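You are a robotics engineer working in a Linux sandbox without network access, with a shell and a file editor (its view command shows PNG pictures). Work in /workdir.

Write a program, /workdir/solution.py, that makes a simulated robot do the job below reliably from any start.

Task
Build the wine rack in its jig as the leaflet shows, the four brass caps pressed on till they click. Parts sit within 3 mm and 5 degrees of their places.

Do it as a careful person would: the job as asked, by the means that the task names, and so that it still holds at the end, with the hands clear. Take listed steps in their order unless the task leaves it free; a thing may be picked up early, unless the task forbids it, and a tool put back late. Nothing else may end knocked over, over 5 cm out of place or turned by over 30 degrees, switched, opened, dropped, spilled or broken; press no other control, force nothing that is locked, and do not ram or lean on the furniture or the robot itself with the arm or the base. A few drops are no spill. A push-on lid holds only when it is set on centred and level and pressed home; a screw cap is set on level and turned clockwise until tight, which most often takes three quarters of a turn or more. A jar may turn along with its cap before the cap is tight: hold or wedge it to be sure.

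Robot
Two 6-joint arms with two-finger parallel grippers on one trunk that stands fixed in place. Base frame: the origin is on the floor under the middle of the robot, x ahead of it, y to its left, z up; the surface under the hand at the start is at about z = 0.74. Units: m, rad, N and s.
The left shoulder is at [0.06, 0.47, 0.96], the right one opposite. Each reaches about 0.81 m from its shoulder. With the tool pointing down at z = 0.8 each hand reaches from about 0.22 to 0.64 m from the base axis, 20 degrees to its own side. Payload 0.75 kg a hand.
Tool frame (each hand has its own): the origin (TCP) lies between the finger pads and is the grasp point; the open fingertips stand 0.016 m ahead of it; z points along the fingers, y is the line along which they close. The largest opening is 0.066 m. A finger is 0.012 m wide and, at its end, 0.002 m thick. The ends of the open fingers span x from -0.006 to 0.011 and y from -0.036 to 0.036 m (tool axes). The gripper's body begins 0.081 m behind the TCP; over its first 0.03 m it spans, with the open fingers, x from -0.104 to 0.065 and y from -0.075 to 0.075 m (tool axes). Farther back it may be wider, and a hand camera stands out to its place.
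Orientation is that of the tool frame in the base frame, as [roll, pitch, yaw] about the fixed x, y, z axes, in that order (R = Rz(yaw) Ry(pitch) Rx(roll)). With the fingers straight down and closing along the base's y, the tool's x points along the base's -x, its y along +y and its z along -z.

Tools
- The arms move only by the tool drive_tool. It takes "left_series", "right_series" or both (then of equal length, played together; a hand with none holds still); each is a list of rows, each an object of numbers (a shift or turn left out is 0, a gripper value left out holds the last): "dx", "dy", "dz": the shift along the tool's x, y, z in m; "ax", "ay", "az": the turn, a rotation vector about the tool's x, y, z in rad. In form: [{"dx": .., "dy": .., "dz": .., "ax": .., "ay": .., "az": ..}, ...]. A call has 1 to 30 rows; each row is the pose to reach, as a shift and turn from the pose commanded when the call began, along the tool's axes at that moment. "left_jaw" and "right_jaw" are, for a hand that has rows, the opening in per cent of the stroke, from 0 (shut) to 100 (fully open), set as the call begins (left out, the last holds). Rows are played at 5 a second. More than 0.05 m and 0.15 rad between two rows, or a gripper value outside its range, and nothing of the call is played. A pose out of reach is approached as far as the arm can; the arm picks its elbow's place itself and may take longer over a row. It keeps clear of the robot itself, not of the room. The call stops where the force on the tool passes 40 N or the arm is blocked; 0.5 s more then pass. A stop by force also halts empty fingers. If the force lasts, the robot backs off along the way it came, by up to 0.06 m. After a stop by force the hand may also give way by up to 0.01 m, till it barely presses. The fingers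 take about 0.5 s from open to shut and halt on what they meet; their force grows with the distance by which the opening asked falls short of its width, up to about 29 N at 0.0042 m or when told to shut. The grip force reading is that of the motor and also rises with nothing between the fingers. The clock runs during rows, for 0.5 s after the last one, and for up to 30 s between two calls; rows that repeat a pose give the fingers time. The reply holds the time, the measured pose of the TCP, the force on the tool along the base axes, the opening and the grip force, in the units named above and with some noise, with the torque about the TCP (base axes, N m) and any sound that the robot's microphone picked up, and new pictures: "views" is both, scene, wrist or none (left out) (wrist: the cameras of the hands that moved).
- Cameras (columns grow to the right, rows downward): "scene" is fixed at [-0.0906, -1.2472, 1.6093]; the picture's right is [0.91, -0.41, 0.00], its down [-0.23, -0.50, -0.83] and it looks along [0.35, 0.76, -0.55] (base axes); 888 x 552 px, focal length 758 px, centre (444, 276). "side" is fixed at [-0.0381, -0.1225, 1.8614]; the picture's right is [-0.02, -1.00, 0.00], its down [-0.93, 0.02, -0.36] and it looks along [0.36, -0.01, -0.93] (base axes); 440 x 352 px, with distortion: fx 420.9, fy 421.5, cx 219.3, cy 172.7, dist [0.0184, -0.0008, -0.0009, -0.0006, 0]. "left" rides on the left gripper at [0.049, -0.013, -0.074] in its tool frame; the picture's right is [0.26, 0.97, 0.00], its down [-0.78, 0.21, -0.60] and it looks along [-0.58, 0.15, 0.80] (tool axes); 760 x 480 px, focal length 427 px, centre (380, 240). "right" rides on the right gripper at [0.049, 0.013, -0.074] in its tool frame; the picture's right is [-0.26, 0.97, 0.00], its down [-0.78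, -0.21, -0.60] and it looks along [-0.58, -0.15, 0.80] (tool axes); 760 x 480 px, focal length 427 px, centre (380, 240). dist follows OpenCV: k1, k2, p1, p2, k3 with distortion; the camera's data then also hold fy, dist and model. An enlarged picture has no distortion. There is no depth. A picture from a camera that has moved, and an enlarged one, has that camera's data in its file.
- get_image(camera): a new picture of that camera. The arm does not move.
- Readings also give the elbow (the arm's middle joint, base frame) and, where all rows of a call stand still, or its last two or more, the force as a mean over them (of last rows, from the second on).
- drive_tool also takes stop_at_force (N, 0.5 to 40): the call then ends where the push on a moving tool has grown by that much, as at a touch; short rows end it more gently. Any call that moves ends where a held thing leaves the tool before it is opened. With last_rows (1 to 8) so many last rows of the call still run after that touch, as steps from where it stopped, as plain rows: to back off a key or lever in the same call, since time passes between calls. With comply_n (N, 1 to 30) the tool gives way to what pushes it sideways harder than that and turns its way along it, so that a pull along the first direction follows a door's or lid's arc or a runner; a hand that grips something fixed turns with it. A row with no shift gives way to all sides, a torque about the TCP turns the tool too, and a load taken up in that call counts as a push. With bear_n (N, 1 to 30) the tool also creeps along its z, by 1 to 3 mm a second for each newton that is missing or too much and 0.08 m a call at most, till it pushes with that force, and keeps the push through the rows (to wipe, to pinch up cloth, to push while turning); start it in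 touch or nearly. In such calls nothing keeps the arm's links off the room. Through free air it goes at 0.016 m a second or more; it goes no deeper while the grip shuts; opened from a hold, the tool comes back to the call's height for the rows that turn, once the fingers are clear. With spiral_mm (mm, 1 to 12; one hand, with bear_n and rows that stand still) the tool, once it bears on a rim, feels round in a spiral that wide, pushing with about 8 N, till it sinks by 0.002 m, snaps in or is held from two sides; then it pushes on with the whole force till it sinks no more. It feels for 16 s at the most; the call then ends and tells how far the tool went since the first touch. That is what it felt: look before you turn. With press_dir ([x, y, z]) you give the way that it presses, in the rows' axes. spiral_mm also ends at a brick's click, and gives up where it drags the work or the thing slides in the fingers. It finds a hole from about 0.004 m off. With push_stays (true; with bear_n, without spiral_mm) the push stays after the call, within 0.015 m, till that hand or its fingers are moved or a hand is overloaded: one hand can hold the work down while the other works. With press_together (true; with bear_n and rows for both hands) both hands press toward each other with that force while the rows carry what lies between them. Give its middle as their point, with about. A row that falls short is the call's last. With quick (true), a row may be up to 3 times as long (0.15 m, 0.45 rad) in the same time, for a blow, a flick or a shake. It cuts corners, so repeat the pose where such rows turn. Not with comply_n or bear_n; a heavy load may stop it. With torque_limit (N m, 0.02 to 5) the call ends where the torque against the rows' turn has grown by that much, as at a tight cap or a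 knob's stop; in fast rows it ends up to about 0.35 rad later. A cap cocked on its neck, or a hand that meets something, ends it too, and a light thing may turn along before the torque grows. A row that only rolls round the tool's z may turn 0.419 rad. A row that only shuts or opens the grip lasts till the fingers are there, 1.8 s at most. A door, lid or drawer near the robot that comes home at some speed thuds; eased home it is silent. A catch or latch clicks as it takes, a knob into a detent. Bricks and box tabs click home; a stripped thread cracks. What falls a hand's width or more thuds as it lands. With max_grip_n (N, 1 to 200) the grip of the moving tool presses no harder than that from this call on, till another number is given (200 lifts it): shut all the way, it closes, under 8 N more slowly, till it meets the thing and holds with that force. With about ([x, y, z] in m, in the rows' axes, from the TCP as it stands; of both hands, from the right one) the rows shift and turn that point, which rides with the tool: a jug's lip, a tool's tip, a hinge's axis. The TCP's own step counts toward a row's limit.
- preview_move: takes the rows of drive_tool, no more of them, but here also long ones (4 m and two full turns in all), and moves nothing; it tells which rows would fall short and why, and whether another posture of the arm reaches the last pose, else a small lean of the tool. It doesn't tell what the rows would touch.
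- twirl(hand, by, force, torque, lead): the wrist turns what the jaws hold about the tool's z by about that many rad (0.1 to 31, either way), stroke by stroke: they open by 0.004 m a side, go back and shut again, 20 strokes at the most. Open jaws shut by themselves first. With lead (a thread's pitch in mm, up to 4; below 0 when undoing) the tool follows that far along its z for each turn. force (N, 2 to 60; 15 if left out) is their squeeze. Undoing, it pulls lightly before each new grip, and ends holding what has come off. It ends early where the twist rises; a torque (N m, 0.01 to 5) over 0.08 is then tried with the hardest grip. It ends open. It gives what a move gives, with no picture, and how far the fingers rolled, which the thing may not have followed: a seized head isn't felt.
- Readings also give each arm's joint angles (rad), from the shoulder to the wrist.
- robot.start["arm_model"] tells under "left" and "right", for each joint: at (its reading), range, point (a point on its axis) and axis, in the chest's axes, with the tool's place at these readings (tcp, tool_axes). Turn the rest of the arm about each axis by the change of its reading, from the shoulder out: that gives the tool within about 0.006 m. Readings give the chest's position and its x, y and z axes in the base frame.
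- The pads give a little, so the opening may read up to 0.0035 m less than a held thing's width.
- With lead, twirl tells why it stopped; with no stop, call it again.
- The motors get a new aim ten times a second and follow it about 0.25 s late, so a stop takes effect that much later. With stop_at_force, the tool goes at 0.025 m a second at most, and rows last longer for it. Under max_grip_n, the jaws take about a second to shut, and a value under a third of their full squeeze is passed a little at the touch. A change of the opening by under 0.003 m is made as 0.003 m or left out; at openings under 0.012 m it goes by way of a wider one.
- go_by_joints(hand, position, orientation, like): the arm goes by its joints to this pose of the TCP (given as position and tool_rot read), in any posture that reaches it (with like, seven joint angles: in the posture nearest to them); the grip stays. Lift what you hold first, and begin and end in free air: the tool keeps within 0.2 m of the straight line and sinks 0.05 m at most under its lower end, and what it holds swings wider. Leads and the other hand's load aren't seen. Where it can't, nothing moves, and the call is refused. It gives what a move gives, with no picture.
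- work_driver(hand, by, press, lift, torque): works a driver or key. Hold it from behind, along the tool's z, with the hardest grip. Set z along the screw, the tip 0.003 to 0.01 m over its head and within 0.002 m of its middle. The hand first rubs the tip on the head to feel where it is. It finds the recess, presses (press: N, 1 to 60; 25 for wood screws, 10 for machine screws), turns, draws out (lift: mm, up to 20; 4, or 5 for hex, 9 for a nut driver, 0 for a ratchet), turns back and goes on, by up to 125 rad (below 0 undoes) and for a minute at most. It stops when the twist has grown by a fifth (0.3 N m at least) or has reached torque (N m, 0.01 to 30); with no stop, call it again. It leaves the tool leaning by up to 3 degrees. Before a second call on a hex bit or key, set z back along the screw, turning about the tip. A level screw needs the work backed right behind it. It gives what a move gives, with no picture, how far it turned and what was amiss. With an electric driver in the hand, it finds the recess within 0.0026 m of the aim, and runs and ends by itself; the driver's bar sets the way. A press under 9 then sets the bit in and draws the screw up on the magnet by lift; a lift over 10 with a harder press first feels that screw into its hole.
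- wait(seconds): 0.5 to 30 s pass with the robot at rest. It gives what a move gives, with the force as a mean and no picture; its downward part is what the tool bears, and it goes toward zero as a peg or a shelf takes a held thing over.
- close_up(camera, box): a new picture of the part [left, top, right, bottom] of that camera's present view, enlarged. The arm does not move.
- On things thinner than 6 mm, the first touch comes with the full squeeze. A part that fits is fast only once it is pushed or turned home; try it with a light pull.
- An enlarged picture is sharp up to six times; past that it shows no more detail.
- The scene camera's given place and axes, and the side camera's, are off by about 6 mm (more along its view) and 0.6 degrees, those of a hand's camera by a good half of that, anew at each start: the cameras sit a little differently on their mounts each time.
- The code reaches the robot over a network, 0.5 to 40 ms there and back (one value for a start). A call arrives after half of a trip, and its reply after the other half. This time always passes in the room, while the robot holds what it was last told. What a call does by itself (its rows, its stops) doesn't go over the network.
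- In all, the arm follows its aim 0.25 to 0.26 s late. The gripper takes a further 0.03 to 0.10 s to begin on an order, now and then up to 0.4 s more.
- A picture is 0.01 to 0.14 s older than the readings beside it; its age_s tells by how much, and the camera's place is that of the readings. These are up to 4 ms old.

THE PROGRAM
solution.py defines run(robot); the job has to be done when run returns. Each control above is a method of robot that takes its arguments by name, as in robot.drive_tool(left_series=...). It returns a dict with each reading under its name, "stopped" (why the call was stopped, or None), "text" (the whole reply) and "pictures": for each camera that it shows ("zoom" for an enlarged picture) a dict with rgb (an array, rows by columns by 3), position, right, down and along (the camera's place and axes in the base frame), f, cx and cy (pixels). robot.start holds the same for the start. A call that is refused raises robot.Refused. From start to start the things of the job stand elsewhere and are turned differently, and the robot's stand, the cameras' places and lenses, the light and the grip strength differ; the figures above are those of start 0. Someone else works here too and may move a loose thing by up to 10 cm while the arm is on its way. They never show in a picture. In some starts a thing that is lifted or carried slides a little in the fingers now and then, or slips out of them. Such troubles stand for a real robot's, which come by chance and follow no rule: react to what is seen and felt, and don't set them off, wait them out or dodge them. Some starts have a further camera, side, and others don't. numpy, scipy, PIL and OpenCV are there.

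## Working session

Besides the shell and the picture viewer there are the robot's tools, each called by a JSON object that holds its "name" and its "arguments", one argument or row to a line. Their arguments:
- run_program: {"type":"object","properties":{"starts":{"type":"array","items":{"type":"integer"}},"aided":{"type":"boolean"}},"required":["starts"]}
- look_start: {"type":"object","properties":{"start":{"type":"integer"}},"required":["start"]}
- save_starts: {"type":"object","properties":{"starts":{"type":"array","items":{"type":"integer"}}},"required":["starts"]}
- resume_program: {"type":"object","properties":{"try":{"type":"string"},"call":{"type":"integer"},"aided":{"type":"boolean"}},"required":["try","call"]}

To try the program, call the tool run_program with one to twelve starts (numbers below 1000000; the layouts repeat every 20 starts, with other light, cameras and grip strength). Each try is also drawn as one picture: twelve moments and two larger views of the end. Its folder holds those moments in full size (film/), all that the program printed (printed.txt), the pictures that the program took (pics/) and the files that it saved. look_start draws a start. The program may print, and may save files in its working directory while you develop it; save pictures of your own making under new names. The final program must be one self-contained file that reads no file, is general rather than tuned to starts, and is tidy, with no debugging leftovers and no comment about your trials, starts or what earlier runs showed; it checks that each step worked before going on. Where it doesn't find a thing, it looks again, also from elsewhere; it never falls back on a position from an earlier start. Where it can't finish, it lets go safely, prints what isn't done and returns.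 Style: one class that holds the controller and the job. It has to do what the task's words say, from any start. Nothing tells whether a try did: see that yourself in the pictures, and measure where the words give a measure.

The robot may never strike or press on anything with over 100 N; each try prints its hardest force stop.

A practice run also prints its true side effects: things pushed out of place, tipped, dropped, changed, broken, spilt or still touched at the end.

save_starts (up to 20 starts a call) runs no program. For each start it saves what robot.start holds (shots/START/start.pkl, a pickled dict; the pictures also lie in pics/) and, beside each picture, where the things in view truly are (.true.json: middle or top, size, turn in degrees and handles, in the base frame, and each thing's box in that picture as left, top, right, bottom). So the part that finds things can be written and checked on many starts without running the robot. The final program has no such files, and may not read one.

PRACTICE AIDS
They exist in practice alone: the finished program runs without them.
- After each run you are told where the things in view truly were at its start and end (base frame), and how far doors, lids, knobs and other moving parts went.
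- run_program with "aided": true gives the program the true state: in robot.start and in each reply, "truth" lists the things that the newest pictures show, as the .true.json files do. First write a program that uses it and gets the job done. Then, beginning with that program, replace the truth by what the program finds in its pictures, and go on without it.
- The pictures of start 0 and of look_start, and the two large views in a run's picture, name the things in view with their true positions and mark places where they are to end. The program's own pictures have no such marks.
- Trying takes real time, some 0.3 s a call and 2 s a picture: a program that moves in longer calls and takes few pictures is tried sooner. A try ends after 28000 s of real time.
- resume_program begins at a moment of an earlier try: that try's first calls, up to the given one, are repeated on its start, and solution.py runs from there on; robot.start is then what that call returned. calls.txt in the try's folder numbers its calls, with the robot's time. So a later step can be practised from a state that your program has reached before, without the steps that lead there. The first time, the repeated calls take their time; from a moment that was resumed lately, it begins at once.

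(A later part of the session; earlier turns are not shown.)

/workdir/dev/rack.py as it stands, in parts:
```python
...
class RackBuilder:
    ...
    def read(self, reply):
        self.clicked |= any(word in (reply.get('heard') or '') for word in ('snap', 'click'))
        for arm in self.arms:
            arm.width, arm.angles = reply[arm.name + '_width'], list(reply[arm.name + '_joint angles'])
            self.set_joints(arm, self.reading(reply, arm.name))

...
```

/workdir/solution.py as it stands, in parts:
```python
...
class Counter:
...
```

```bash
cd /workdir/dev; rm -rf src_033; cp -r src src_033; ./mk.sh; cp rack.py ../solution.py; grep -n '^class \|^import\|^from' rack.py; awk 'length>120' rack.py | wc -l; python3 - <<'EOF'
import ast,re,collections
src=open('rack.py').read(); t=ast.parse(src)
words=collections.Counter(re.findall(r'[A-Za-z_]\w*',src))
names=set()
for n in ast.walk(t):
    if isinstance(n,(ast.FunctionDef,ast.ClassDef)): names.add(n.name)
    if isinstance(n,ast.Name) and isinstance(n.ctx,ast.Store): names.add(n.id)
    if isinstance(n,ast.arg): names.add(n.arg)
    if isinstance(n,ast.Attribute) and isinstance(n.ctx,ast.Store): names.add(n.attr)
print([n for n in names if words[n]<2])
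for f in ast.walk(t):
    if isinstance(f,ast.FunctionDef):
        st={n.id for n in ast.walk(f) if isinstance(n,ast.Name) and isinstance(n.ctx,ast.Store)}|{a.arg for a in f.args.args}
        ld={n.id for n in ast.walk(f) if isinstance(n,ast.Name) and isinstance(n.ctx,ast.Load)}
        u=st-ld-{'_','self'}
        if u: print(f.name,u)
EOF
cat src/a_geometry.py src/d_arms.py src/z_end.py; sed -n '1,/def miss/p' src/e_control.py
```

```text
10:from dataclasses import make_dataclass
11:from types import SimpleNamespace as Record
13:import cv2
14:import numpy as np
15:from scipy.linalg import block_diag
16:from scipy.optimize import linear_sum_assignment
17:from scipy.spatial import ConvexHull
18:from scipy.spatial.transform import Rotation
800:class RackBuilder:
0
['__init__']
"""Builds the wine rack in its jig.

Every part has a solid model. Pictures are matched against the edges of these models, which gives the
poses of the parts and of the hands, and so teaches the program how far each arm is from where it reads.
One hand carries a part while the other hand's camera watches it go into its seat.

Poses are 4 x 4 matrices. The world's origin is the middle of the top of the jig's board, x away from
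the robot and z up.
"""
from dataclasses import make_dataclass
from types import SimpleNamespace as Record

import cv2
import numpy as np
from scipy.linalg import block_diag
from scipy.optimize import linear_sum_assignment
from scipy.spatial import ConvexHull
from scipy.spatial.transform import Rotation

MM, DEG = 1e-3, np.pi / 180


# ---------------------------------------------------------------- poses

# A pose within its parent, with the covariance of a small step from it and, for a body, its shape.
Frame = make_dataclass('Frame', ['pose', ('cov', object, None), ('shape', object, None),
                                 ('parent', object, None), ('kind', str, '')], eq=False, repr=False)


def unit(v):
    v = np.asarray(v, float)
    return v / np.maximum(np.linalg.norm(v, axis=-1, keepdims=True), 1e-12)


def shift(x=0., y=0., z=0.):
    T = np.eye(4)
    T[:3, 3] = x, y, z
    return T


def turn(axis, angle):
    """The pose, or poses, turned about one of the three axes."""
    T = np.tile(np.eye(4), np.shape(angle) + (1, 1))
    i, j = (axis + 1) % 3, (axis + 2) % 3
    T[..., i, i] = T[..., j, j] = np.cos(angle)
    T[..., j, i], T[..., i, j] = np.sin(angle), -np.sin(angle)
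    return T


def pose_of(position, R):
    T = shift(*position)
    T[:3, :3] = R
    return T


def inverse(T):
    return np.linalg.inv(T)


def carry(T, points):
    """Points given in the frame T, or in each of several such frames, in the frame above."""
    points = np.asarray(points, float)
    place = T[..., :3, 3] if points.ndim == 1 else T[..., None, :3, 3]
    return points @ np.swapaxes(T[..., :3, :3], -1, -2) + place


def step_pose(step):
    return pose_of(step[:3], Rotation.from_rotvec(step[3:]).as_matrix())


def pose_step(T):
    return np.r_[T[:3, 3], Rotation.from_matrix(T[:3, :3]).as_rotvec()]


def spread(mm, degrees):
    """Covariance of a pose from the deviations of its shifts and turns."""
    return np.diag(np.r_[np.ones(3) * mm * MM, np.ones(3) * degrees * DEG] ** 2)


def lying(T, mm, degrees):
    """Covariance of a pose that is free on the table's plane only."""
    axes = np.kron(np.eye(2), T[:3, :3])
    return axes.T @ spread((mm, mm, .1), (.05, .05, degrees)) @ axes


def world(frame):
    return frame.pose if frame.parent is None else world(frame.parent) @ frame.pose


def chain(frame):
    return [] if frame is None else [frame] + chain(frame.parent)


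# ---------------------------------------------------------------- arm kinematics

UPPER_ARM, FOREARM, HAND = np.array([.05955, 0, .3]), .3, .2
JOINT_AXES = (2, 1, 1, 0, 1, 0)
REACH, STROKE = .6, .066
JOINT_LO, JOINT_HI = np.array([-2.9, -1.3, .3, -2.2, .2, -2.9]), np.array([2.9, 1.215, 2.75, 2.2, 2.05, 2.9])
# What the soft joints lose to weight and to friction (rad), as a constant and for each kg m that they bear.
SAG = np.array([[0, -4.6, -5, -.9, .2, .4], [0, -18.3, -6.2, -83, -53, 0]]) * 1e-3
FRICTION = np.array([[2.2, 10.1, 7.7, 3.1, 3.3, 3.6], [0, 11.2, 0, 0, 0, 0]]) * 1e-3
STIFFNESS = np.array([200, 280, 340, 60, 110, 60])
# Deviations of what an arm's readings leave out: the joints' zeros, its stand, its tool, and a passing rest.
ARM_ERRORS = np.r_[np.array([1, 1, 1, 2, 2.5, 2.5]) * DEG, np.array([30, 30, 8]) * MM, np.array([.4, .4, 2]) * DEG,
                   [2 * MM] * 3, [1 * DEG] * 3, [.35 * MM] * 3, [.1 * DEG] * 3]


def links(q):
    """The frames of the six joints and of the tool in the shoulder's frame, for one posture or several."""
    q = np.asarray(q)
    offsets = (shift(), shift(), shift(*UPPER_ARM) @ turn(1, -np.pi / 2), shift(FOREARM), shift(), shift())
    frames = [shift()]
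    for k, (offset, axis) in enumerate(zip(offsets, JOINT_AXES)):
        frames.append(frames[-1] @ offset @ turn(axis, q[..., k]))
    return frames[1:] + [frames[-1] @ shift(HAND) @ turn(1, np.pi / 2)]


def posture(T, reach=REACH):
    """Joint angles for tool poses in the shoulder's frame, and by how much the wrist falls short of them."""
    wrist = T[..., :3, 3] - HAND * T[..., :3, 2]
    wanted, height = np.hypot(wrist[..., 0], wrist[..., 1]), np.clip(wrist[..., 2], -.5, .5)
    out = np.clip(wanted, .05, np.sqrt(reach ** 2 - height ** 2))
    span, upper, lean = np.hypot(out, height), np.linalg.norm(UPPER_ARM), np.arctan2(out, height)
    waist = np.arctan2(wrist[..., 1], wrist[..., 0])
    shoulder = (lean - np.arccos((upper ** 2 + span ** 2 - FOREARM ** 2) / (2 * upper * span))
                - np.arctan2(UPPER_ARM[0], UPPER_ARM[2]))
    elbow = lean + np.arccos((FOREARM ** 2 + span ** 2 - upper ** 2) / (2 * FOREARM * span)) - shoulder
    M = turn(1, np.pi / 2 - shoulder - elbow) @ turn(2, -waist) @ T @ turn(1, -np.pi / 2)
    q = np.stack([waist, shoulder, elbow, np.arctan2(M[..., 1, 0], -M[..., 2, 0]),
                  np.arccos(np.clip(M[..., 0, 0], -1, 1)), np.arctan2(M[..., 0, 1], M[..., 0, 2])], -1)
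    return q, np.abs(wanted - out)


def rises(frames, point):
    """How fast a point of the arm rises with each joint."""
    return np.array([np.cross(T[:3, axis], point - T[:3, 3])[2] for T, axis in zip(frames, JOINT_AXES)])


def leads(q):
    """How far each joint's command must lie from where it is to go, going down and going up."""
    frames = links(q)
    moment = -(1.3 * rises(frames, frames[2][:3, 3]) * [1, 1, 0, 0, 0, 0] + .6 * rises(frames, frames[4][:3, 3])
               + rises(frames, carry(frames[6], [0, 0, -.11])))
    return SAG[0] + SAG[1] * moment + [[-1], [1]] * (FRICTION[0] + FRICTION[1] * np.abs(moment))


def error_jacobian(q):
    """How a step of the tool, in its own axes, follows from the arm's errors (see ARM_ERRORS)."""
    *joints, tool = links(q)
    axes = np.array([T[:3, axis] for T, axis in zip(joints, JOINT_AXES)])
    levers = tool[:3, 3] - np.array([T[:3, 3] for T in joints])
    J = np.block([[np.cross(axes, levers).T, np.eye(3), np.cross(np.eye(3), tool[:3, 3]).T],
                  [axes.T, np.zeros((3, 3)), np.eye(3)]])
    return np.c_[np.kron(np.eye(2), tool[:3, :3].T) @ J, np.eye(6), np.eye(6)]


def strain(q):
    """A cost that grows near the joints' limits, a straight elbow and a straight wrist; infinite beyond them."""
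    room = np.minimum(q - JOINT_LO, JOINT_HI - q)
    cost = (np.maximum(1 - room / [.3, .33, .7, 1.2, .4, .4], 0) ** 2 + 3 * np.maximum(1 - room / .025, 0)).sum(-1)
    return np.where((room < 0).any(-1), np.inf, cost)


def percent(width):
    return float(np.clip(width / STROKE * 100, 0, 100))


def hand_balls(width):
    """Balls that cover the hand at an opening, in the tool's axes: centres and radii."""
    tip = np.array([[x, y, z] for s in (0, 1) for t in (0, 1)
                    for x, y, z in (((-16, 18)[s], (6, 22)[t], -34), ((-1.2, 10.3)[s], 3 * t, 13))])
    finger = np.r_[skin(tip, (10, 10, 3.5)), skin(box((-20, 6, -66), (30, 27, -42)), 16)] * MM + [0, width / 2, 0]
    palm = np.concatenate([skin(box(np.add(lo, 6), np.subtract(hi, 6)), 20) for lo, hi in PALM]) * MM
    finger_radii = np.interp(finger[:, 2], [-.04, 0], [3 * MM, 0])
    return np.r_[finger, finger * [1, -1, 1], palm], np.r_[finger_radii, finger_radii, np.full(len(palm), 12 * MM)]




def run(robot):
    RackBuilder(robot).run()
# ---------------------------------------------------------------- the controller and the job

class RackBuilder:
    def __init__(self, robot):
        self.robot = robot
        self.rng = np.random.default_rng(0)
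        self.jig = body('jig', shift())
        self.holder = None
        self.fixtures, self.loose, self.built = [], [], []
        self.seats, self.handy, self.lost = {}, set(), []
        self.clicked, self.fallen, self.setbacks = False, False, 0
        self.ground = np.zeros(MAP_GRID.shape[:2], bool)
        self.table = Frame(shift(z=TABLE_Z), shape=blocks_shape(((-1000, -1000, -200), (1000, 1000, 0))))
        self.keep_out = [Frame(shift(), shape=blocks_shape(((-200, -700, 0), (450, 700, 150))))]
        self.arms = [self.make_arm(name) for name in ('left', 'right')]
        self.read(robot.start)

    # ------------------------------------------------------------ the arms

    def make_arm(self, name):
        """An arm's record. Its hand is the frame that the camera is fixed in, its jaws are the true tool frame."""
        start = self.robot.start
        shoulder = np.add(start['chest position'], start['arm_model'][name]['point'][1])
        hand = Frame(shift())
        jaws = Frame(shift(), MOUNTED, parent=hand)
        picture = start['pictures'][name]
        camera = Frame(inverse(self.reading(start, name)) @ camera_pose(picture), parent=hand)
        return Record(name=name, shoulder=shift(*shoulder), stand=shift(*shoulder - [.44, 0, .74 - TABLE_Z]),
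                      errors=np.zeros(24), cov=np.diag(ARM_ERRORS ** 2), leads=np.zeros((2, 6)),
                      q=np.zeros(6), angles=None, aim=None, width=0, tint=None, held=None,
                      hand=hand, jaws=jaws, camera=camera, lens=lens_of(picture, camera),
                      grip=Frame(shift(), parent=jaws),
                      fingers=[Frame(shift(), None, finger_shape(side), jaws) for side in (-1, 1)],
                      palm=Frame(shift(), None, blocks_shape(*PALM), jaws),
                      forearm=Frame(shift(), shape=blocks_shape(((-330, -30, -30), (30, 30, 30)))),
                      upper_arm=Frame(shift(), shape=blocks_shape(((-30, -35, 0), (60, 35, 330)))),
                      base=Frame(shift(), shape=blocks_shape(((-300, -550, -400), (115, 550, -127)),
                                                             ((-70, -70, -127), (70, 70, 30)))))

    @staticmethod
    def reading(reply, name):
        R = Rotation.from_euler('xyz', reply[name + '_tool_rot']).as_matrix()
        return pose_of(reply[name + '_position'], R)

    def other(self, arm):
        return self.arms[arm is self.arms[0]]

    def read(self, reply):
        self.clicked |= any(word in (reply.get('heard') or '') for word in ('snap', 'click'))
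        for arm in self.arms:
            arm.width, arm.angles = reply[arm.name + '_width'], list(reply[arm.name + '_joint angles'])
            self.set_joints(arm, self.reading(reply, arm.name))

    def set_joints(self, arm, read_pose):
        q = posture(inverse(arm.shoulder) @ read_pose, .6057)[0]
        kept = np.r_[np.ones(18), np.full(6, np.exp(-.05 - np.abs(q - arm.q).sum() / .4))]
        arm.errors *= kept
        arm.cov = arm.cov * np.outer(kept, kept) + np.diag((1 - kept ** 2) * ARM_ERRORS ** 2)
        arm.q = q
        self.pose_arm(arm)

    def pose_arm(self, arm):
        """Brings the arm's frames into line with its joints and with what is known of its errors."""
        frames, J = self.true_links(arm, arm.q), error_jacobian(arm.q + arm.errors[:6])
        arm.upper_arm.pose, arm.forearm.pose, arm.hand.pose = frames[1], frames[3], frames[6]
        arm.hand.cov = J @ arm.cov @ J.T
        arm.base.pose = arm.stand @ step_pose(arm.errors[6:12])
        for finger, side in zip(arm.fingers, (-1, 1)):
            finger.pose = shift(y=side * arm.width / 2)

    @staticmethod
    def true_links(arm, q):
        frames = [arm.stand @ step_pose(arm.errors[6:12]) @ T for T in links(q + arm.errors[:6])]
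        return frames[:6] + [frames[6] @ step_pose(arm.errors[12:18] + arm.errors[18:])]

    def jaws_at(self, arm, q):
        return self.true_links(arm, q)[6] @ arm.jaws.pose

    @staticmethod
    def joints_for(arm, jaws):
        """The joint readings that put the jaws at these poses, and by how much the arm falls short."""
        tool = step_pose(arm.errors[12:18] + arm.errors[18:]) @ arm.jaws.pose
        q, short = posture(inverse(arm.base.pose) @ jaws @ inverse(tool))
        return q - arm.errors[:6], short

    def learn(self, arm, expected, cov):
        """Takes a hand pose found in pictures into the estimate of the arm's errors."""
        gain = arm.cov @ error_jacobian(arm.q + arm.errors[:6]).T @ np.linalg.inv(arm.hand.cov)
        arm.errors += gain @ pose_step(inverse(expected) @ arm.hand.pose)
        arm.cov -= gain @ (arm.hand.cov - cov) @ gain.T
        self.pose_arm(arm)

    def sync(self, arm):
        """Makes the robot's command one that holds the arm where it is."""
        aim, arm.leads = arm.q + leads(arm.q).mean(0), np.zeros((2, 6))
        T = arm.shoulder @ links(aim)[6]
        try:
            self.read(self.robot.go_by_joints(hand=arm.name, position=T[:3, 3].tolist(), like=arm.angles,
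                                              orientation=Rotation.from_matrix(T[:3, :3]).as_euler('xyz').tolist()))
        except self.robot.Refused:
            aim = arm.q if arm.aim is None else arm.aim
        arm.aim = aim

    def play(self, arm, aims, **options):
        """Commands these joint angles one after the other; gives the last reply. Falling short counts as a stop."""
        if arm.aim is None:
            self.sync(arm)
        rows = [arm.aim]
        for aim in aims:
            step = pose_step(inverse(links(rows[-1])[6]) @ links(aim)[6])
            count = int(max(np.linalg.norm(step[:3]) / .045, np.linalg.norm(step[3:]) / .135)) + 1
            rows += list(np.linspace(rows[-1], aim, count + 1)[1:])
        for first in range(1, len(rows), 20):
            poses = inverse(links(arm.aim)[6]) @ links(rows[first:first + 20])[6]
            series = [dict(zip(('dx', 'dy', 'dz', 'ax', 'ay', 'az'), pose_step(T).tolist())) for T in poses]
            reply = self.robot.drive_tool(**{arm.name + '_series': series}, **options)
            self.read(reply)
            arm.aim = rows[first:first + 20][-1]
            if reply['stopped'] or 'out of reach' in reply['text'] or np.abs(arm.aim - arm.q).max() > .25:
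                arm.aim = None
                return {**reply, 'stopped': True}
        return reply

    def drive(self, arm, path, learning=False, **options):
        """Leads the joints through the path, each commanded ahead by its friction, and lets them rest there."""
        q, side, aims = arm.q, np.full(6, -1), []
        for goal in path:
            moves = np.abs(goal - q) > 6e-4
            side, q = np.where(moves, goal > q, side), np.where(moves, goal, q)
            lead = leads(q) + arm.leads
            aims.append(q + np.where(side < 0, lead.mean(0), lead[side, np.arange(6)]))
        reply = self.play(arm, aims + [aims[-1], q + lead.mean(0)], **options)
        if learning and not reply['stopped']:
            for joint in np.flatnonzero(side >= 0):
                lead[side[joint], joint] += .5 * np.clip(q - arm.q, -.01, .01)[joint]
            arm.leads = np.clip(np.sort(lead, 0) - leads(q), -.02, .02)
        return reply

    def set_jaws(self, arm, width):
        self.play(arm, [arm.q if arm.aim is None else arm.aim] * 3, **{arm.name + '_jaw': percent(width)})

    def line(self, arm, goal, gap=.01, start=None):
        """The path that takes the jaws straight to a pose."""
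        now = world(arm.jaws) if start is None else start
        step = pose_step(inverse(now) @ goal)
        count = int(max(np.linalg.norm(step[:3]) / gap, np.linalg.norm(step[3:]) / (4 * gap))) + 1
        return self.joints_for(arm, np.array([now @ step_pose(step * k / count) for k in range(1, count + 1)]))[0]

    def miss(self, arm, goal):
```

```bash
cd /workdir; ls; cmp solution.py dev/rack.py && echo same; wc solution.py; python3 - <<'E'
import re
s=open('/workdir/solution.py').read()
print(len(re.findall(r'\n{4,}',s)))
E
```

```text
dev
pics
runs
shots
solution.py
start0
same
  1839  12425 100421 solution.py
0
```

```bash
cd /workdir; sed -n 1,420p solution.py
```

```text
"""Builds the wine rack in its jig.

Every part has a solid model. Pictures are matched against the edges of these models, which gives the
poses of the parts and of the hands, and so teaches the program how far each arm is from where it reads.
One hand carries a part while the other hand's camera watches it go into its seat.

Poses are 4 x 4 matrices. The world's origin is the middle of the top of the jig's board, x away from
the robot and z up.
"""
from dataclasses import make_dataclass
from types import SimpleNamespace as Record

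import cv2
import numpy as np
from scipy.linalg import block_diag
from scipy.optimize import linear_sum_assignment
from scipy.spatial import ConvexHull
from scipy.spatial.transform import Rotation

MM, DEG = 1e-3, np.pi / 180


# ---------------------------------------------------------------- poses

# A pose within its parent, with the covariance of a small step from it and, for a body, its shape.
Frame = make_dataclass('Frame', ['pose', ('cov', object, None), ('shape', object, None),
                                 ('parent', object, None), ('kind', str, '')], eq=False, repr=False)


def unit(v):
    v = np.asarray(v, float)
    return v / np.maximum(np.linalg.norm(v, axis=-1, keepdims=True), 1e-12)


def shift(x=0., y=0., z=0.):
    T = np.eye(4)
    T[:3, 3] = x, y, z
    return T


def turn(axis, angle):
    """The pose, or poses, turned about one of the three axes."""
    T = np.tile(np.eye(4), np.shape(angle) + (1, 1))
    i, j = (axis + 1) % 3, (axis + 2) % 3
    T[..., i, i] = T[..., j, j] = np.cos(angle)
    T[..., j, i], T[..., i, j] = np.sin(angle), -np.sin(angle)
    return T


def pose_of(position, R):
    T = shift(*position)
    T[:3, :3] = R
    return T


def inverse(T):
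    return np.linalg.inv(T)


def carry(T, points):
    """Points given in the frame T, or in each of several such frames, in the frame above."""
    points = np.asarray(points, float)
    place = T[..., :3, 3] if points.ndim == 1 else T[..., None, :3, 3]
    return points @ np.swapaxes(T[..., :3, :3], -1, -2) + place


def step_pose(step):
    return pose_of(step[:3], Rotation.from_rotvec(step[3:]).as_matrix())


def pose_step(T):
    return np.r_[T[:3, 3], Rotation.from_matrix(T[:3, :3]).as_rotvec()]


def spread(mm, degrees):
    """Covariance of a pose from the deviations of its shifts and turns."""
    return np.diag(np.r_[np.ones(3) * mm * MM, np.ones(3) * degrees * DEG] ** 2)


def lying(T, mm, degrees):
    """Covariance of a pose that is free on the table's plane only."""
    axes = np.kron(np.eye(2), T[:3, :3])
    return axes.T @ spread((mm, mm, .1), (.05, .05, degrees)) @ axes


def world(frame):
    return frame.pose if frame.parent is None else world(frame.parent) @ frame.pose


def chain(frame):
    return [] if frame is None else [frame] + chain(frame.parent)


# ---------------------------------------------------------------- solid models (sizes in mm)

TABLE, PLY, OAK, DARK, STOP, BRASS, ROBOT, BEECH, CARD = range(9)
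PITCH, BAR_LENGTH, BAR_WIDTH, BAR_HEIGHT, NOTCH = 104, 252, 19.8, 18, 20.8
POST_RADIUS, POST_LENGTH, TENON_RADIUS, LOWER_TENON, UPPER_TENON = 9.95, 105, 4, 17, 26
CAP_RADIUS, CAP_HEIGHT, CAP_BORE = 11, 13, 4.7
BOARD, HOLDER, HOLDER_HOLES = (270, 280, 8), (36, 200, 22), (-75, -25, 25, 75)
TABLE_Z = -BOARD[2] * MM
# A finger's cross-section at its root and at its tip: middle x and y, half widths, z.
FINGER = ((.65, 14.5, 18.85, 9.55, -34), (4.7, .9, 5, .9, 16))


def box(lo, hi):
    return np.array([[x, y, z] for x in (lo[0], hi[0]) for y in (lo[1], hi[1]) for z in (lo[2], hi[2])], float)


def skin(corners, gap):
    """Points about gap apart (one for each axis, if need be) over a block whose corners are ordered as by box."""
    corners = np.reshape(corners, (2, 2, 2, 3))
    lengths = [np.linalg.norm(np.diff(corners, axis=k), axis=-1).max() for k in range(3)]
    shares = [np.linspace(0, 1, int(count) + 2) for count in np.divide(lengths, gap)]
    points = np.einsum('ai,bj,ck,ijkn->abcn', *[np.c_[1 - s, s] for s in shares], corners)
    outside = np.ones(points.shape[:3], bool)
    outside[1:-1, 1:-1, 1:-1] = False
    return points[outside]


def oblong(x, y, hx, hy, z):
    return np.array([[x - hx, y - hy, z], [x + hx, y - hy, z], [x + hx, y + hy, z], [x - hx, y + hy, z]], float)


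def ring(radius, z, x=0, y=0, n=24):
    angle = np.arange(n) * 2 * np.pi / n
    return np.c_[x + radius * np.cos(angle), y + radius * np.sin(angle), np.full(n, z)]


def planes_of(points):
    planes = ConvexHull(points).equations
    return planes[np.unique(planes.round(6), axis=0, return_index=True)[1]]


def block_edges(loops):
    """Edges of a convex block given as loops from the bottom up; each is two ends and its faces' normals."""
    stack = [(loops[0] + loops[0].mean(0)) / 2, *loops, (loops[-1] + loops[-1].mean(0)) / 2]
    edges = []
    for below, loop, above in zip(stack, stack[1:], stack[2:]):
        onward = np.roll(loop, -1, 0)
        lower, upper = unit(np.cross(onward - loop, loop - below)), unit(np.cross(onward - loop, above - loop))
        edges.append(np.stack([loop, onward, lower, upper], 1))
        if len(loop) == 4 and above is not stack[-1]:
            edges.append(np.stack([loop, above, upper, np.roll(upper, 1, 0)], 1))
    return edges


def hole_edges(radius, z, x, y, up):
    rim = ring(radius, z, x, y)
    onward = np.roll(rim, -1, 0)
    return np.stack([rim, onward, np.tile([0., 0, up], (len(rim), 1)), unit([x, y, z] - (rim + onward) / 2)], 1)


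def make_shape(pieces, edges=(), cones=(), marks=((0, 0, 0),), notches=()):
    """A shape in metres from convex pieces (material, corners), sharp edges and round walls (r, z, r, z).

    Its marks are the points at which it meets other parts.
    """
    pieces = [(material, corners * MM) for material, corners in pieces]
    edges = np.concatenate([np.zeros((0, 4, 3)), *edges]) * [[MM], [MM], [1], [1]]
    run = edges[:, 1] - edges[:, 0]
    count = np.maximum(np.round(np.linalg.norm(run, axis=1) / MM), 1).astype(int)
    edge = np.repeat(np.arange(len(edges)), count)
    share = (np.arange(len(edge)) - (np.cumsum(count) - count)[edge] + .5) / count[edge]
    corners = np.concatenate([corners for _, corners in pieces])
    lo, hi = corners.min(0), corners.max(0)
    return Record(pieces=[(material, planes_of(corners)) for material, corners in pieces], material=pieces[0][0],
                  boxes=[(corners.min(0), corners.max(0)) for _, corners in pieces],
                  lo=lo, hi=hi, bounds=planes_of(box(lo, hi)), edges=edges, edge=edge,
                  points=edges[edge, 0] + share[:, None] * run[edge], along=unit(run[edge]),
                  filling=skin(box(lo + (hi - lo) / 8, hi - (hi - lo) / 8), min(hi - lo) / 3 + 2 * MM),
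                  cones=np.array(cones) * MM, marks=np.array(marks) * MM, notches=notches)


def blocks_shape(*blocks):
    return make_shape([(ROBOT, box(lo, hi)) for lo, hi in blocks])


def jig_shape():
    loops = [oblong(0, 0, BOARD[0] / 2, BOARD[1] / 2, z) for z in (-BOARD[2], 0)]
    pieces, edges = [(PLY, np.concatenate(loops))], block_edges(loops)
    for sx, sy in ((1, 1), (1, -1), (-1, 1), (-1, -1)):
        edges.append(hole_edges(3.5, 0, sx * 52, sy * 52, 1))
        for x, y, hx, hy in ((PITCH - 15.25, 76, 4.7, 10), (PITCH + 15.25, 76, 4.7, 10), (PITCH, 133, 12, 6.4)):
            loops = [oblong(sx * x, sy * y, hx - cut, hy - cut, z) for cut, z in ((0, 0), (0, 4), (2, 6))]
            pieces.append((STOP, np.concatenate(loops)))
            edges += block_edges(loops)
    return make_shape(pieces, edges)


def holder_shape():
    loops = [oblong(0, 0, HOLDER[0] / 2, HOLDER[1] / 2, z) for z in (-HOLDER[2], 0)]
    return make_shape([(PLY, np.concatenate(loops))], block_edges(loops))


def bar_shape(material, notches, holes):
    """A bar along x about its middle; notches are 1 for up and -1 for down."""
    end, side, top, half, bevel = BAR_LENGTH / 2, BAR_WIDTH / 2, BAR_HEIGHT / 2, NOTCH / 2, 1
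    places = (-PITCH, 0, PITCH)
    profile = []
    for up in (-1, 1):
        wall = ((half + bevel, top), (half, top - bevel), (half, 0))
        cuts = [(x + s * u, up * z) for x, notch in zip(places, notches) if notch == up
                for s in (-1, 1) for u, z in wall[::-s]]
        profile += [(-end, up * top), *cuts, (end, up * top)][::-up]
    near, far = [np.array([[x, y, z] for x, z in profile], float) for y in (-side, side)]
    run = unit(np.roll(near, -1, 0) - near)
    face = np.c_[run[:, 2], run[:, 1], -run[:, 0]]
    edges = [np.stack([p, np.roll(p, -1, 0), face, np.tile([0., y, 0], (len(p), 1))], 1)
             for p, y in ((near, -1), (far, 1))]
    edges.append(np.stack([near, far, face, np.roll(face, 1, 0)], 1))
    if holes:
        edges += [hole_edges(4.55, 0 if notches[0] == up else up * top, x, 0, up)
                  for x in (-PITCH, PITCH) for up in (-1, 1)]
    limits = [-end, *[x + s * half for x in places for s in (-1, 1)], end]
    pieces = [(material, box((a, -side, -top), (b, side, top))) for a, b in zip(limits[::2], limits[1::2])]
    pieces += [(material, box((x - half, -side, -notch * top), (x + half, side, 0)))
               for x, notch in zip(places, notches)]
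    return make_shape(pieces, edges, marks=[(x, 0, 0) for x in places], notches=notches)


def turned_shape(sections, marks, holes=()):
    pieces, edges, cones = [], list(holes), []
    for material, profile in sections:
        pieces.append((material, np.concatenate([ring(r, z, n=16) for r, z in profile])))
        edges += block_edges([ring(r, z) for r, z in profile])
        cones += [a + b for a, b in zip(profile, profile[1:])]
    return make_shape(pieces, edges, cones, marks)


def post_shape():
    """A post along z about its lower shoulder."""
    R, r, low, high = POST_RADIUS, TENON_RADIUS, -LOWER_TENON, POST_LENGTH + UPPER_TENON
    return turned_shape([(OAK, [(R - 1, 0), (R, 1), (R, POST_LENGTH - 1), (R - 1, POST_LENGTH)]),
                         (BEECH, [(r - 1.2, low), (r, low + 1.2), (r, 0)]),
                         (BEECH, [(r, POST_LENGTH), (r, high - 1.2), (r - 1.2, high)])],
                        [(0, 0, -10), (0, 0, high - 10)])


def cap_shape():
    """A cap along z about the middle of its open end."""
    profile = [(CAP_RADIUS, 0), (CAP_RADIUS, CAP_HEIGHT - 2.5), (CAP_RADIUS - 1.5, CAP_HEIGHT)]
    return turned_shape([(BRASS, profile)], [(0, 0, 0)], [hole_edges(CAP_BORE, 0, 0, 0, -1)])


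def finger_shape(side):
    """A finger in the tool's axes, the pad at its tip on the plane y = 0."""
    loops = [oblong(x, side * y, hx, hy, z) for x, y, hx, hy, z in FINGER]
    profile = ((20, -36), (29, -47), (31.5, -55), (29, -62), (20, -70), (-22, -70), (-24, -55), (-19, -36))
    knuckle = [[x, side * y, z] for y in (4, 30) for x, z in profile]
    return make_shape([(ROBOT, np.concatenate(loops)), (ROBOT, np.array(knuckle))], block_edges(loops)[1:])


SHAPES = dict(jig=jig_shape(), holder=holder_shape(), post=post_shape(), cap=cap_shape(),
              rail=bar_shape(OAK, (1, 1, 1), True), cross=bar_shape(OAK, (-1, 1, -1), True),
              middle=bar_shape(DARK, (-1, 1, -1), False), key=bar_shape(DARK, (-1, -1, -1), False))
BARS = ('rail', 'cross', 'middle', 'key')
PALM = (((-27, -75, -110), (27, 75, -79)), ((-30, -30, -200), (30, 30, -110)),
        ((-106, -24, -138), (-30, 24, -78)), ((27, -26, -98), (65, 26, -66)))


def body(kind, pose, cov=None, parent=None):
    return Frame(pose, cov, SHAPES[kind], parent, kind)


def box_distance(points, lo, hi):
    x, y, z = [np.abs(points[..., k] - (lo[k] + hi[k]) / 2) - (hi[k] - lo[k]) / 2 for k in range(3)]
    outside = np.sqrt(np.maximum(x, 0) ** 2 + np.maximum(y, 0) ** 2 + np.maximum(z, 0) ** 2)
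    return outside + np.minimum(np.maximum(np.maximum(x, y), z), 0)


def clearance(points, radii, obstacles, enough=.02):
    """For each set of balls, the least distance from them to the obstacles, up to enough."""
    least = np.full(len(points), enough)
    for first in range(0, len(radii), 64):
        group, reach = points[:, first:first + 64], radii[first:first + 64]
        middle = group.mean(1)
        size = (np.linalg.norm(group - middle[:, None], axis=2) + reach).max(1)
        for obstacle in obstacles:
            back, shape = inverse(world(obstacle)), obstacle.shape
            apart = box_distance(carry(back, middle), shape.lo, shape.hi)
            near = np.flatnonzero((apart < size + least) & (least > -.01))
            if len(near):
                local = carry(back, group[near])
                i, j = np.nonzero(box_distance(local, shape.lo, shape.hi) < reach + least[near, None])
                distance = np.min([box_distance(local[i, j], *limits) for limits in shape.boxes], 0) - reach[j]
                np.minimum.at(least, near[i], distance)
    return least


# ---------------------------------------------------------------- matching models to pictures

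# Each material's tone against the table's: mean, deviation and correlations of brightness, red and blue.
COLOURS = {TABLE: ((-.09, 0, .01), (.25, .032, .047), (0, 0, -.35)),
           PLY: ((.46, .32, -.22), (.18, .027, .05), (-.35, .25, -.65)),
           OAK: ((0, .4, -.1), (.32, .04, .07), (-.08, .6, -.45)),
           DARK: ((-.64, .3, .09), (.32, .06, .09), (0, .7, -.13)),
           STOP: ((-.11, .76, -.33), (.28, .08, .14), (-.4, .6, -.7)),
           BRASS: ((-.2, .33, -.63), (.42, .07, .17), (.2, .6, -.1)),
           ROBOT: ((-.66, .14, .22), (.35, .06, .09), (-.4, .35, -.7)),
           BEECH: ((.55, .33, -.13), (.25, .04, .06), (-.4, .3, -.6)),
           CARD: ((.6, .15, .2), (.3, .05, .08), (0, 0, -.4))}
TONE_LO, TONE_HI, TONE_STEPS = np.array([-1.8, -.4, -1.3]), np.array([1.6, 1.2, .7]), 64


def colour_table():
    grid = np.stack(np.meshgrid(*np.linspace(TONE_LO, TONE_HI, TONE_STEPS).T, indexing='ij'), -1)
    likelihoods = []
    for mean, deviation, (a, b, c) in COLOURS.values():
        cov = np.outer(deviation, deviation) * [[1, a, b], [a, 1, c], [b, c, 1]]
        distance = ((grid - mean) @ np.linalg.inv(cov) * (grid - mean)).sum(-1)
        likelihoods.append((1 + distance / 6) ** -4.5 / np.sqrt(np.linalg.det(cov)))
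    likelihoods = np.stack(likelihoods, -1)
    return (likelihoods / (likelihoods.sum(-1, keepdims=True) + 2)).astype(np.float32)


COLOUR_TABLE = colour_table()


def tone(rgb):
    c = np.log(rgb + 8)
    return np.stack([c.mean(-1), c[..., 0] - c[..., 1], c[..., 2] - c[..., 1]], -1)


def materials(rgb, tint):
    """The probability of each material for each colour."""
    k = np.round((tone(rgb) - tint - TONE_LO) / (TONE_HI - TONE_LO) * (TONE_STEPS - 1))
    k = np.clip(k, 0, TONE_STEPS - 1).astype(int)
    return COLOUR_TABLE[k[..., 0], k[..., 1], k[..., 2]]


def table_tone(rgb):
    """The tone of the green table, which tells a camera's brightness and colour cast."""
    tones = tone(cv2.resize(rgb, None, fx=.2, fy=.2, interpolation=cv2.INTER_AREA)).reshape(-1, 3)
    tones = tones[tones[:, 0] > min(3.7, np.median(tones[:, 0]))]
    green = -tones[:, 1] - .4 * tones[:, 2]
    tint = np.median(tones[green > np.percentile(green, 96)], 0)
    for _ in range(4):
        tint = np.median(tones[np.linalg.norm((tones - tint) / [.6, .07, .12], axis=1) < 1], 0)
    return tint


def camera_pose(picture):
    axes = np.array([picture[name] for name in ('right', 'down', 'along')]).T
    return pose_of(picture['position'], Rotation.from_matrix(axes).as_matrix())


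def lens_of(picture, camera):
    return Record(camera=camera, f=picture['f'], centre=np.array([picture['cx'], picture['cy']]) - .5,
                  size=np.array(picture['rgb'].shape[1::-1]))


def project(view, points):
    """Pixels and depths of points in the world."""
    p = carry(inverse(world(view.camera)), points)
    return p[..., :2] / np.maximum(p[..., 2:], 1e-4) * view.f + view.centre, p[..., 2]


def enter(planes, origin, directions):
    """How far along each ray it enters a convex solid."""
    rate = planes[:, :3] @ directions.T
    with np.errstate(divide='ignore', invalid='ignore'):
        t = -(planes[:, :3] @ origin + planes[:, 3])[:, None] / rate
    first, last = np.where(rate < 0, t, -np.inf).max(0), np.where(rate >= 0, t, np.inf).min(0)
    return np.where((first < last) & (first > 0), first, np.inf)


def cast(view, pixels, scenery):
    """Depth, material and index in the scenery of what each pixel should show."""
    C = world(view.camera)
    directions = np.c_[(pixels - view.centre) / view.f, np.ones(len(pixels))] @ C[:3, :3].T
    depth, material, owner = np.full(len(pixels), np.inf), np.full(len(pixels), TABLE), np.full(len(pixels), -1)
    for k, thing in enumerate(scenery + view.blinds):
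        back, shape = inverse(world(thing)), thing.shape
        origin, local = carry(back, C[:3, 3]), directions @ back[:3, :3].T
        within = box_distance(origin, shape.lo, shape.hi) <= 0
        near = np.flatnonzero(within | (enter(shape.bounds, origin, local) < depth))
        for stuff, planes in shape.pieces if len(near) else ():
            t = enter(planes, origin, local[near])
            hit = t < depth[near]
            depth[near[hit]], material[near[hit]], owner[near[hit]] = t[hit], stuff, k
    return depth, material, owner


def outline(view, thing, gap):
    """Points about gap pixels apart on the edges that face the camera: place, pixel, depth and direction."""
    shape, T = thing.shape, world(thing)
    eye = carry(inverse(T), world(view.camera)[:3, 3])
    faces = (unit(eye - shape.edges[:, :1]) * shape.edges[:, 2:]).sum(-1)
    sharp = (shape.edges[:, 2] * shape.edges[:, 3]).sum(1) < .73
    facing = ((faces.max(1) > .02) & (sharp | (faces.min(1) < .02)))[shape.edge]
    points, along = shape.points[facing], shape.along[facing]
    for r0, z0, r1, z1 in shape.cones:
        cosine = (r0 + (r1 - r0) / (z1 - z0) * (eye[2] - z0)) / np.hypot(*eye[:2])
        for side in (-1, 1) if abs(cosine) < 1 else ():
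            angle = np.arctan2(eye[1], eye[0]) + side * np.arccos(cosine)
            low, high = [np.array([r * np.cos(angle), r * np.sin(angle), z]) for r, z in ((r0, z0), (r1, z1))]
            line = np.linspace(low, high, int((z1 - z0) / MM) + 2)[1:-1]
            points, along = np.r_[points, line], np.r_[along, np.tile(unit(high - low), (len(line), 1))]
    pixel, depth = project(view, carry(T, points))
    run = project(view, carry(T, points + along * MM))[0] - pixel
    use = np.flatnonzero((depth > .02) & (pixel > 3).all(1) & (pixel < view.size - 4).all(1))
    use = use[np.diff(np.cumsum(np.linalg.norm(run[use], axis=1)) // gap, prepend=-1) > 0]
    return points[use], pixel[use], depth[use], unit(run[use])


def samples(view, things, scenery, gap=7):
    """The things' edge points that should show, with their normal in the picture and the materials beside them."""
    found = [outline(view, thing, gap) for thing in things]
    point, pixel, depth, run = [np.concatenate(column) for column in zip(*found)]
    thing = np.repeat(np.arange(len(things)), [len(row[0]) for row in found])
    normal = np.c_[-run[:, 1], run[:, 0]]
    hit, material, owner = [a.reshape(3, -1) for a in
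                            cast(view, np.r_[pixel, pixel - 2 * normal, pixel + 2 * normal], scenery)]
    own = owner[1:] == np.array([(scenery + view.blinds).index(each) for each in things])[thing]
    use = (hit[0] > depth - 1.1 * MM) & (own | (hit[1:] > depth - 3 * MM - 12 * depth / view.f)).all(0)
    return Record(point=point[use], pixel=pixel[use], normal=normal[use], thing=thing[use],
                  sides=material[1:, use].T)
```

```bash
cd /workdir; tail -n 110 solution.py; grep -n "open(\|import \|truth\|pickle" solution.py; md5sum solution.py; cp solution.py dev/final_candidate.py
```

```text
    def press(self, arm, cap):
        """Presses a cap home with the shut fingertips; tells whether it clicked."""
        start = world(arm.jaws)
        tip = FINGERTIP[carry(start, FINGERTIP)[:, 2].argmin()]
        self.set_jaws(arm, 0)
        for _ in range(3):
            goal = shift(*carry(cap.pose, [0, 0, CAP_HEIGHT * MM]) - carry(start, tip)) @ start
            over = shift(z=6 * MM) @ goal
            if self.settle(arm, over, 1.2 * MM, 4):
                self.drive(arm, self.line(arm, shift(z=-1 * MM) @ goal, 3 * MM))
                self.push(arm, goal, tip)
            self.drive(arm, np.r_[self.line(arm, over), self.line(arm, start, start=over)])
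            if self.clicked or not self.observe([self.picture(arm)], cap):
                break
        return self.clicked

    def push(self, arm, goal, tip):
        """Bears straight down with a fingertip, harder and harder, till there is a click or the tip strays."""
        slack = np.zeros(6)
        for force in range(3, 28, 3):
            miss = carry(goal, tip) - carry(world(arm.jaws), tip)
            if self.clicked or np.hypot(*miss[:2]) > 6 * MM or miss[2] > 10 * MM:
                break
            q = self.joints_for(arm, shift(z=-miss[2]) @ goal)[0]
            frames, lead = links(q), leads(q) + arm.leads
            give = -force * rises(frames, carry(frames[6], tip)) / STIFFNESS
            slack += .7 * (q - arm.q)
            aim = q + slack + give + lead.mean(0) + np.tanh(give / .004) * (lead[1] - lead[0]) / 2
            if self.play(arm, [aim] * 3)['stopped']:
                break

    def lose(self, part):
        """Gives a part up for lost, keeping in mind where it was last."""
        self.lost.append(body(part.kind, world(part), spread(4, 2)))
        self.fallen |= self.astray(self.lost[-1])
        self.handy.discard(part.kind)
        self.loose = [each for each in self.loose if each is not part]
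        for arm in self.arms:
            arm.held = None if arm.held is part else arm.held
        return False

    def set_aside(self, arm):
        """Puts the held part down where it can be taken again: a post in the holder, else on the table."""
        part, handling, obstacles = arm.held, HANDLING[arm.held.kind], self.obstacles()
        sockets = [T for T in self.sockets() if part.kind == 'post' and self.apart(body('post', T))]
        for spots, depth in ((np.array(sockets), LOWER_TENON * MM), (self.free_spots(part, obstacles), 0)):
            if not (len(spots) and arm.held):
                continue
            stances = spots[:, None] @ handling.turns @ inverse(arm.grip.pose @ part.pose)
            costs = np.linalg.norm(spots[:, :3, 3] - world(part)[:3, 3], axis=1)
            best = np.argsort(costs + self.stance_costs(arm, handling, stances, ()).min(1))[:60]
            costs = costs[best] + self.stance_costs(arm, handling, stances[best], obstacles, 4).min(1)
            for spot in spots[best[np.argsort(costs)[:np.isfinite(costs).sum()]]][:3]:
                if arm.held and self.grips(arm, part):
                    self.put(arm, Record(kind=part.kind, pose=spot, depth=depth))

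    def let_go(self, arm):
        """Lowers the held part till it or the hand is about to touch something, and opens the hand."""
        part, start = arm.held, world(arm.jaws)
        path = self.line(arm, shift(z=-start[2, 3]) @ start, 3 * MM)
        free = np.cumprod(self.room(arm, path, arm.width, self.obstacles(), part) > 0).sum()
        if free:
            self.drive(arm, path[:free][::-3][::-1])
        self.lose(part)
        self.set_jaws(arm, HANDLING[part.kind].opening)
        self.drive(arm, self.line(arm, shift(z=.03) @ start))

    def free_hands(self):
        for arm in self.arms:
            if arm.held and self.grips(arm, arm.held):
                self.set_aside(arm)
            if arm.held and self.grips(arm, arm.held):
                self.let_go(arm)
            if arm.held:
                self.lose(arm.held)

    # ------------------------------------------------------------ the job

    def step(self):
        """Makes the next move; tells whether it worked."""
        move = self.plan()
        return move is not None and self.take(move) and self.put(move.arm, move.target)

    def build(self):
        """Fills the seats in the leaflet's order, looking over the table anew when setbacks add up."""
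        for _ in range(MOST_MOVES):
            done = len(self.built)
            if done == len(SEATS) or self.setbacks > MOST_SETBACKS:
                break
            self.seek(everywhere=self.setbacks % 3 == 2)
            worked = any(map(self.seated, self.loose)) or self.step()
            self.free_hands()
            self.setbacks = 0 if len(self.built) > done else self.setbacks + (not worked)

    def run(self):
        try:
            self.find_jig()
            self.build()
        except (RuntimeError, ValueError, self.robot.Refused) as error:
            print('Stopped:', error)
        self.free_hands()
        for arm in self.arms:
            self.make_way(arm)
        missing = ', '.join(each.kind for each in SEATS[len(self.built):])
        print(f'Not done. Still to be fitted: {missing}.' if missing else 'The rack is built; all caps have clicked.')


def run(robot):
    RackBuilder(robot).run()
10:from dataclasses import make_dataclass
11:from types import SimpleNamespace as Record
13:import cv2
14:import numpy as np
15:from scipy.linalg import block_diag
16:from scipy.optimize import linear_sum_assignment
17:from scipy.spatial import ConvexHull
18:from scipy.spatial.transform import Rotation
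d45c434737cdd56c6f4bcea2fc64190c  solution.py
```

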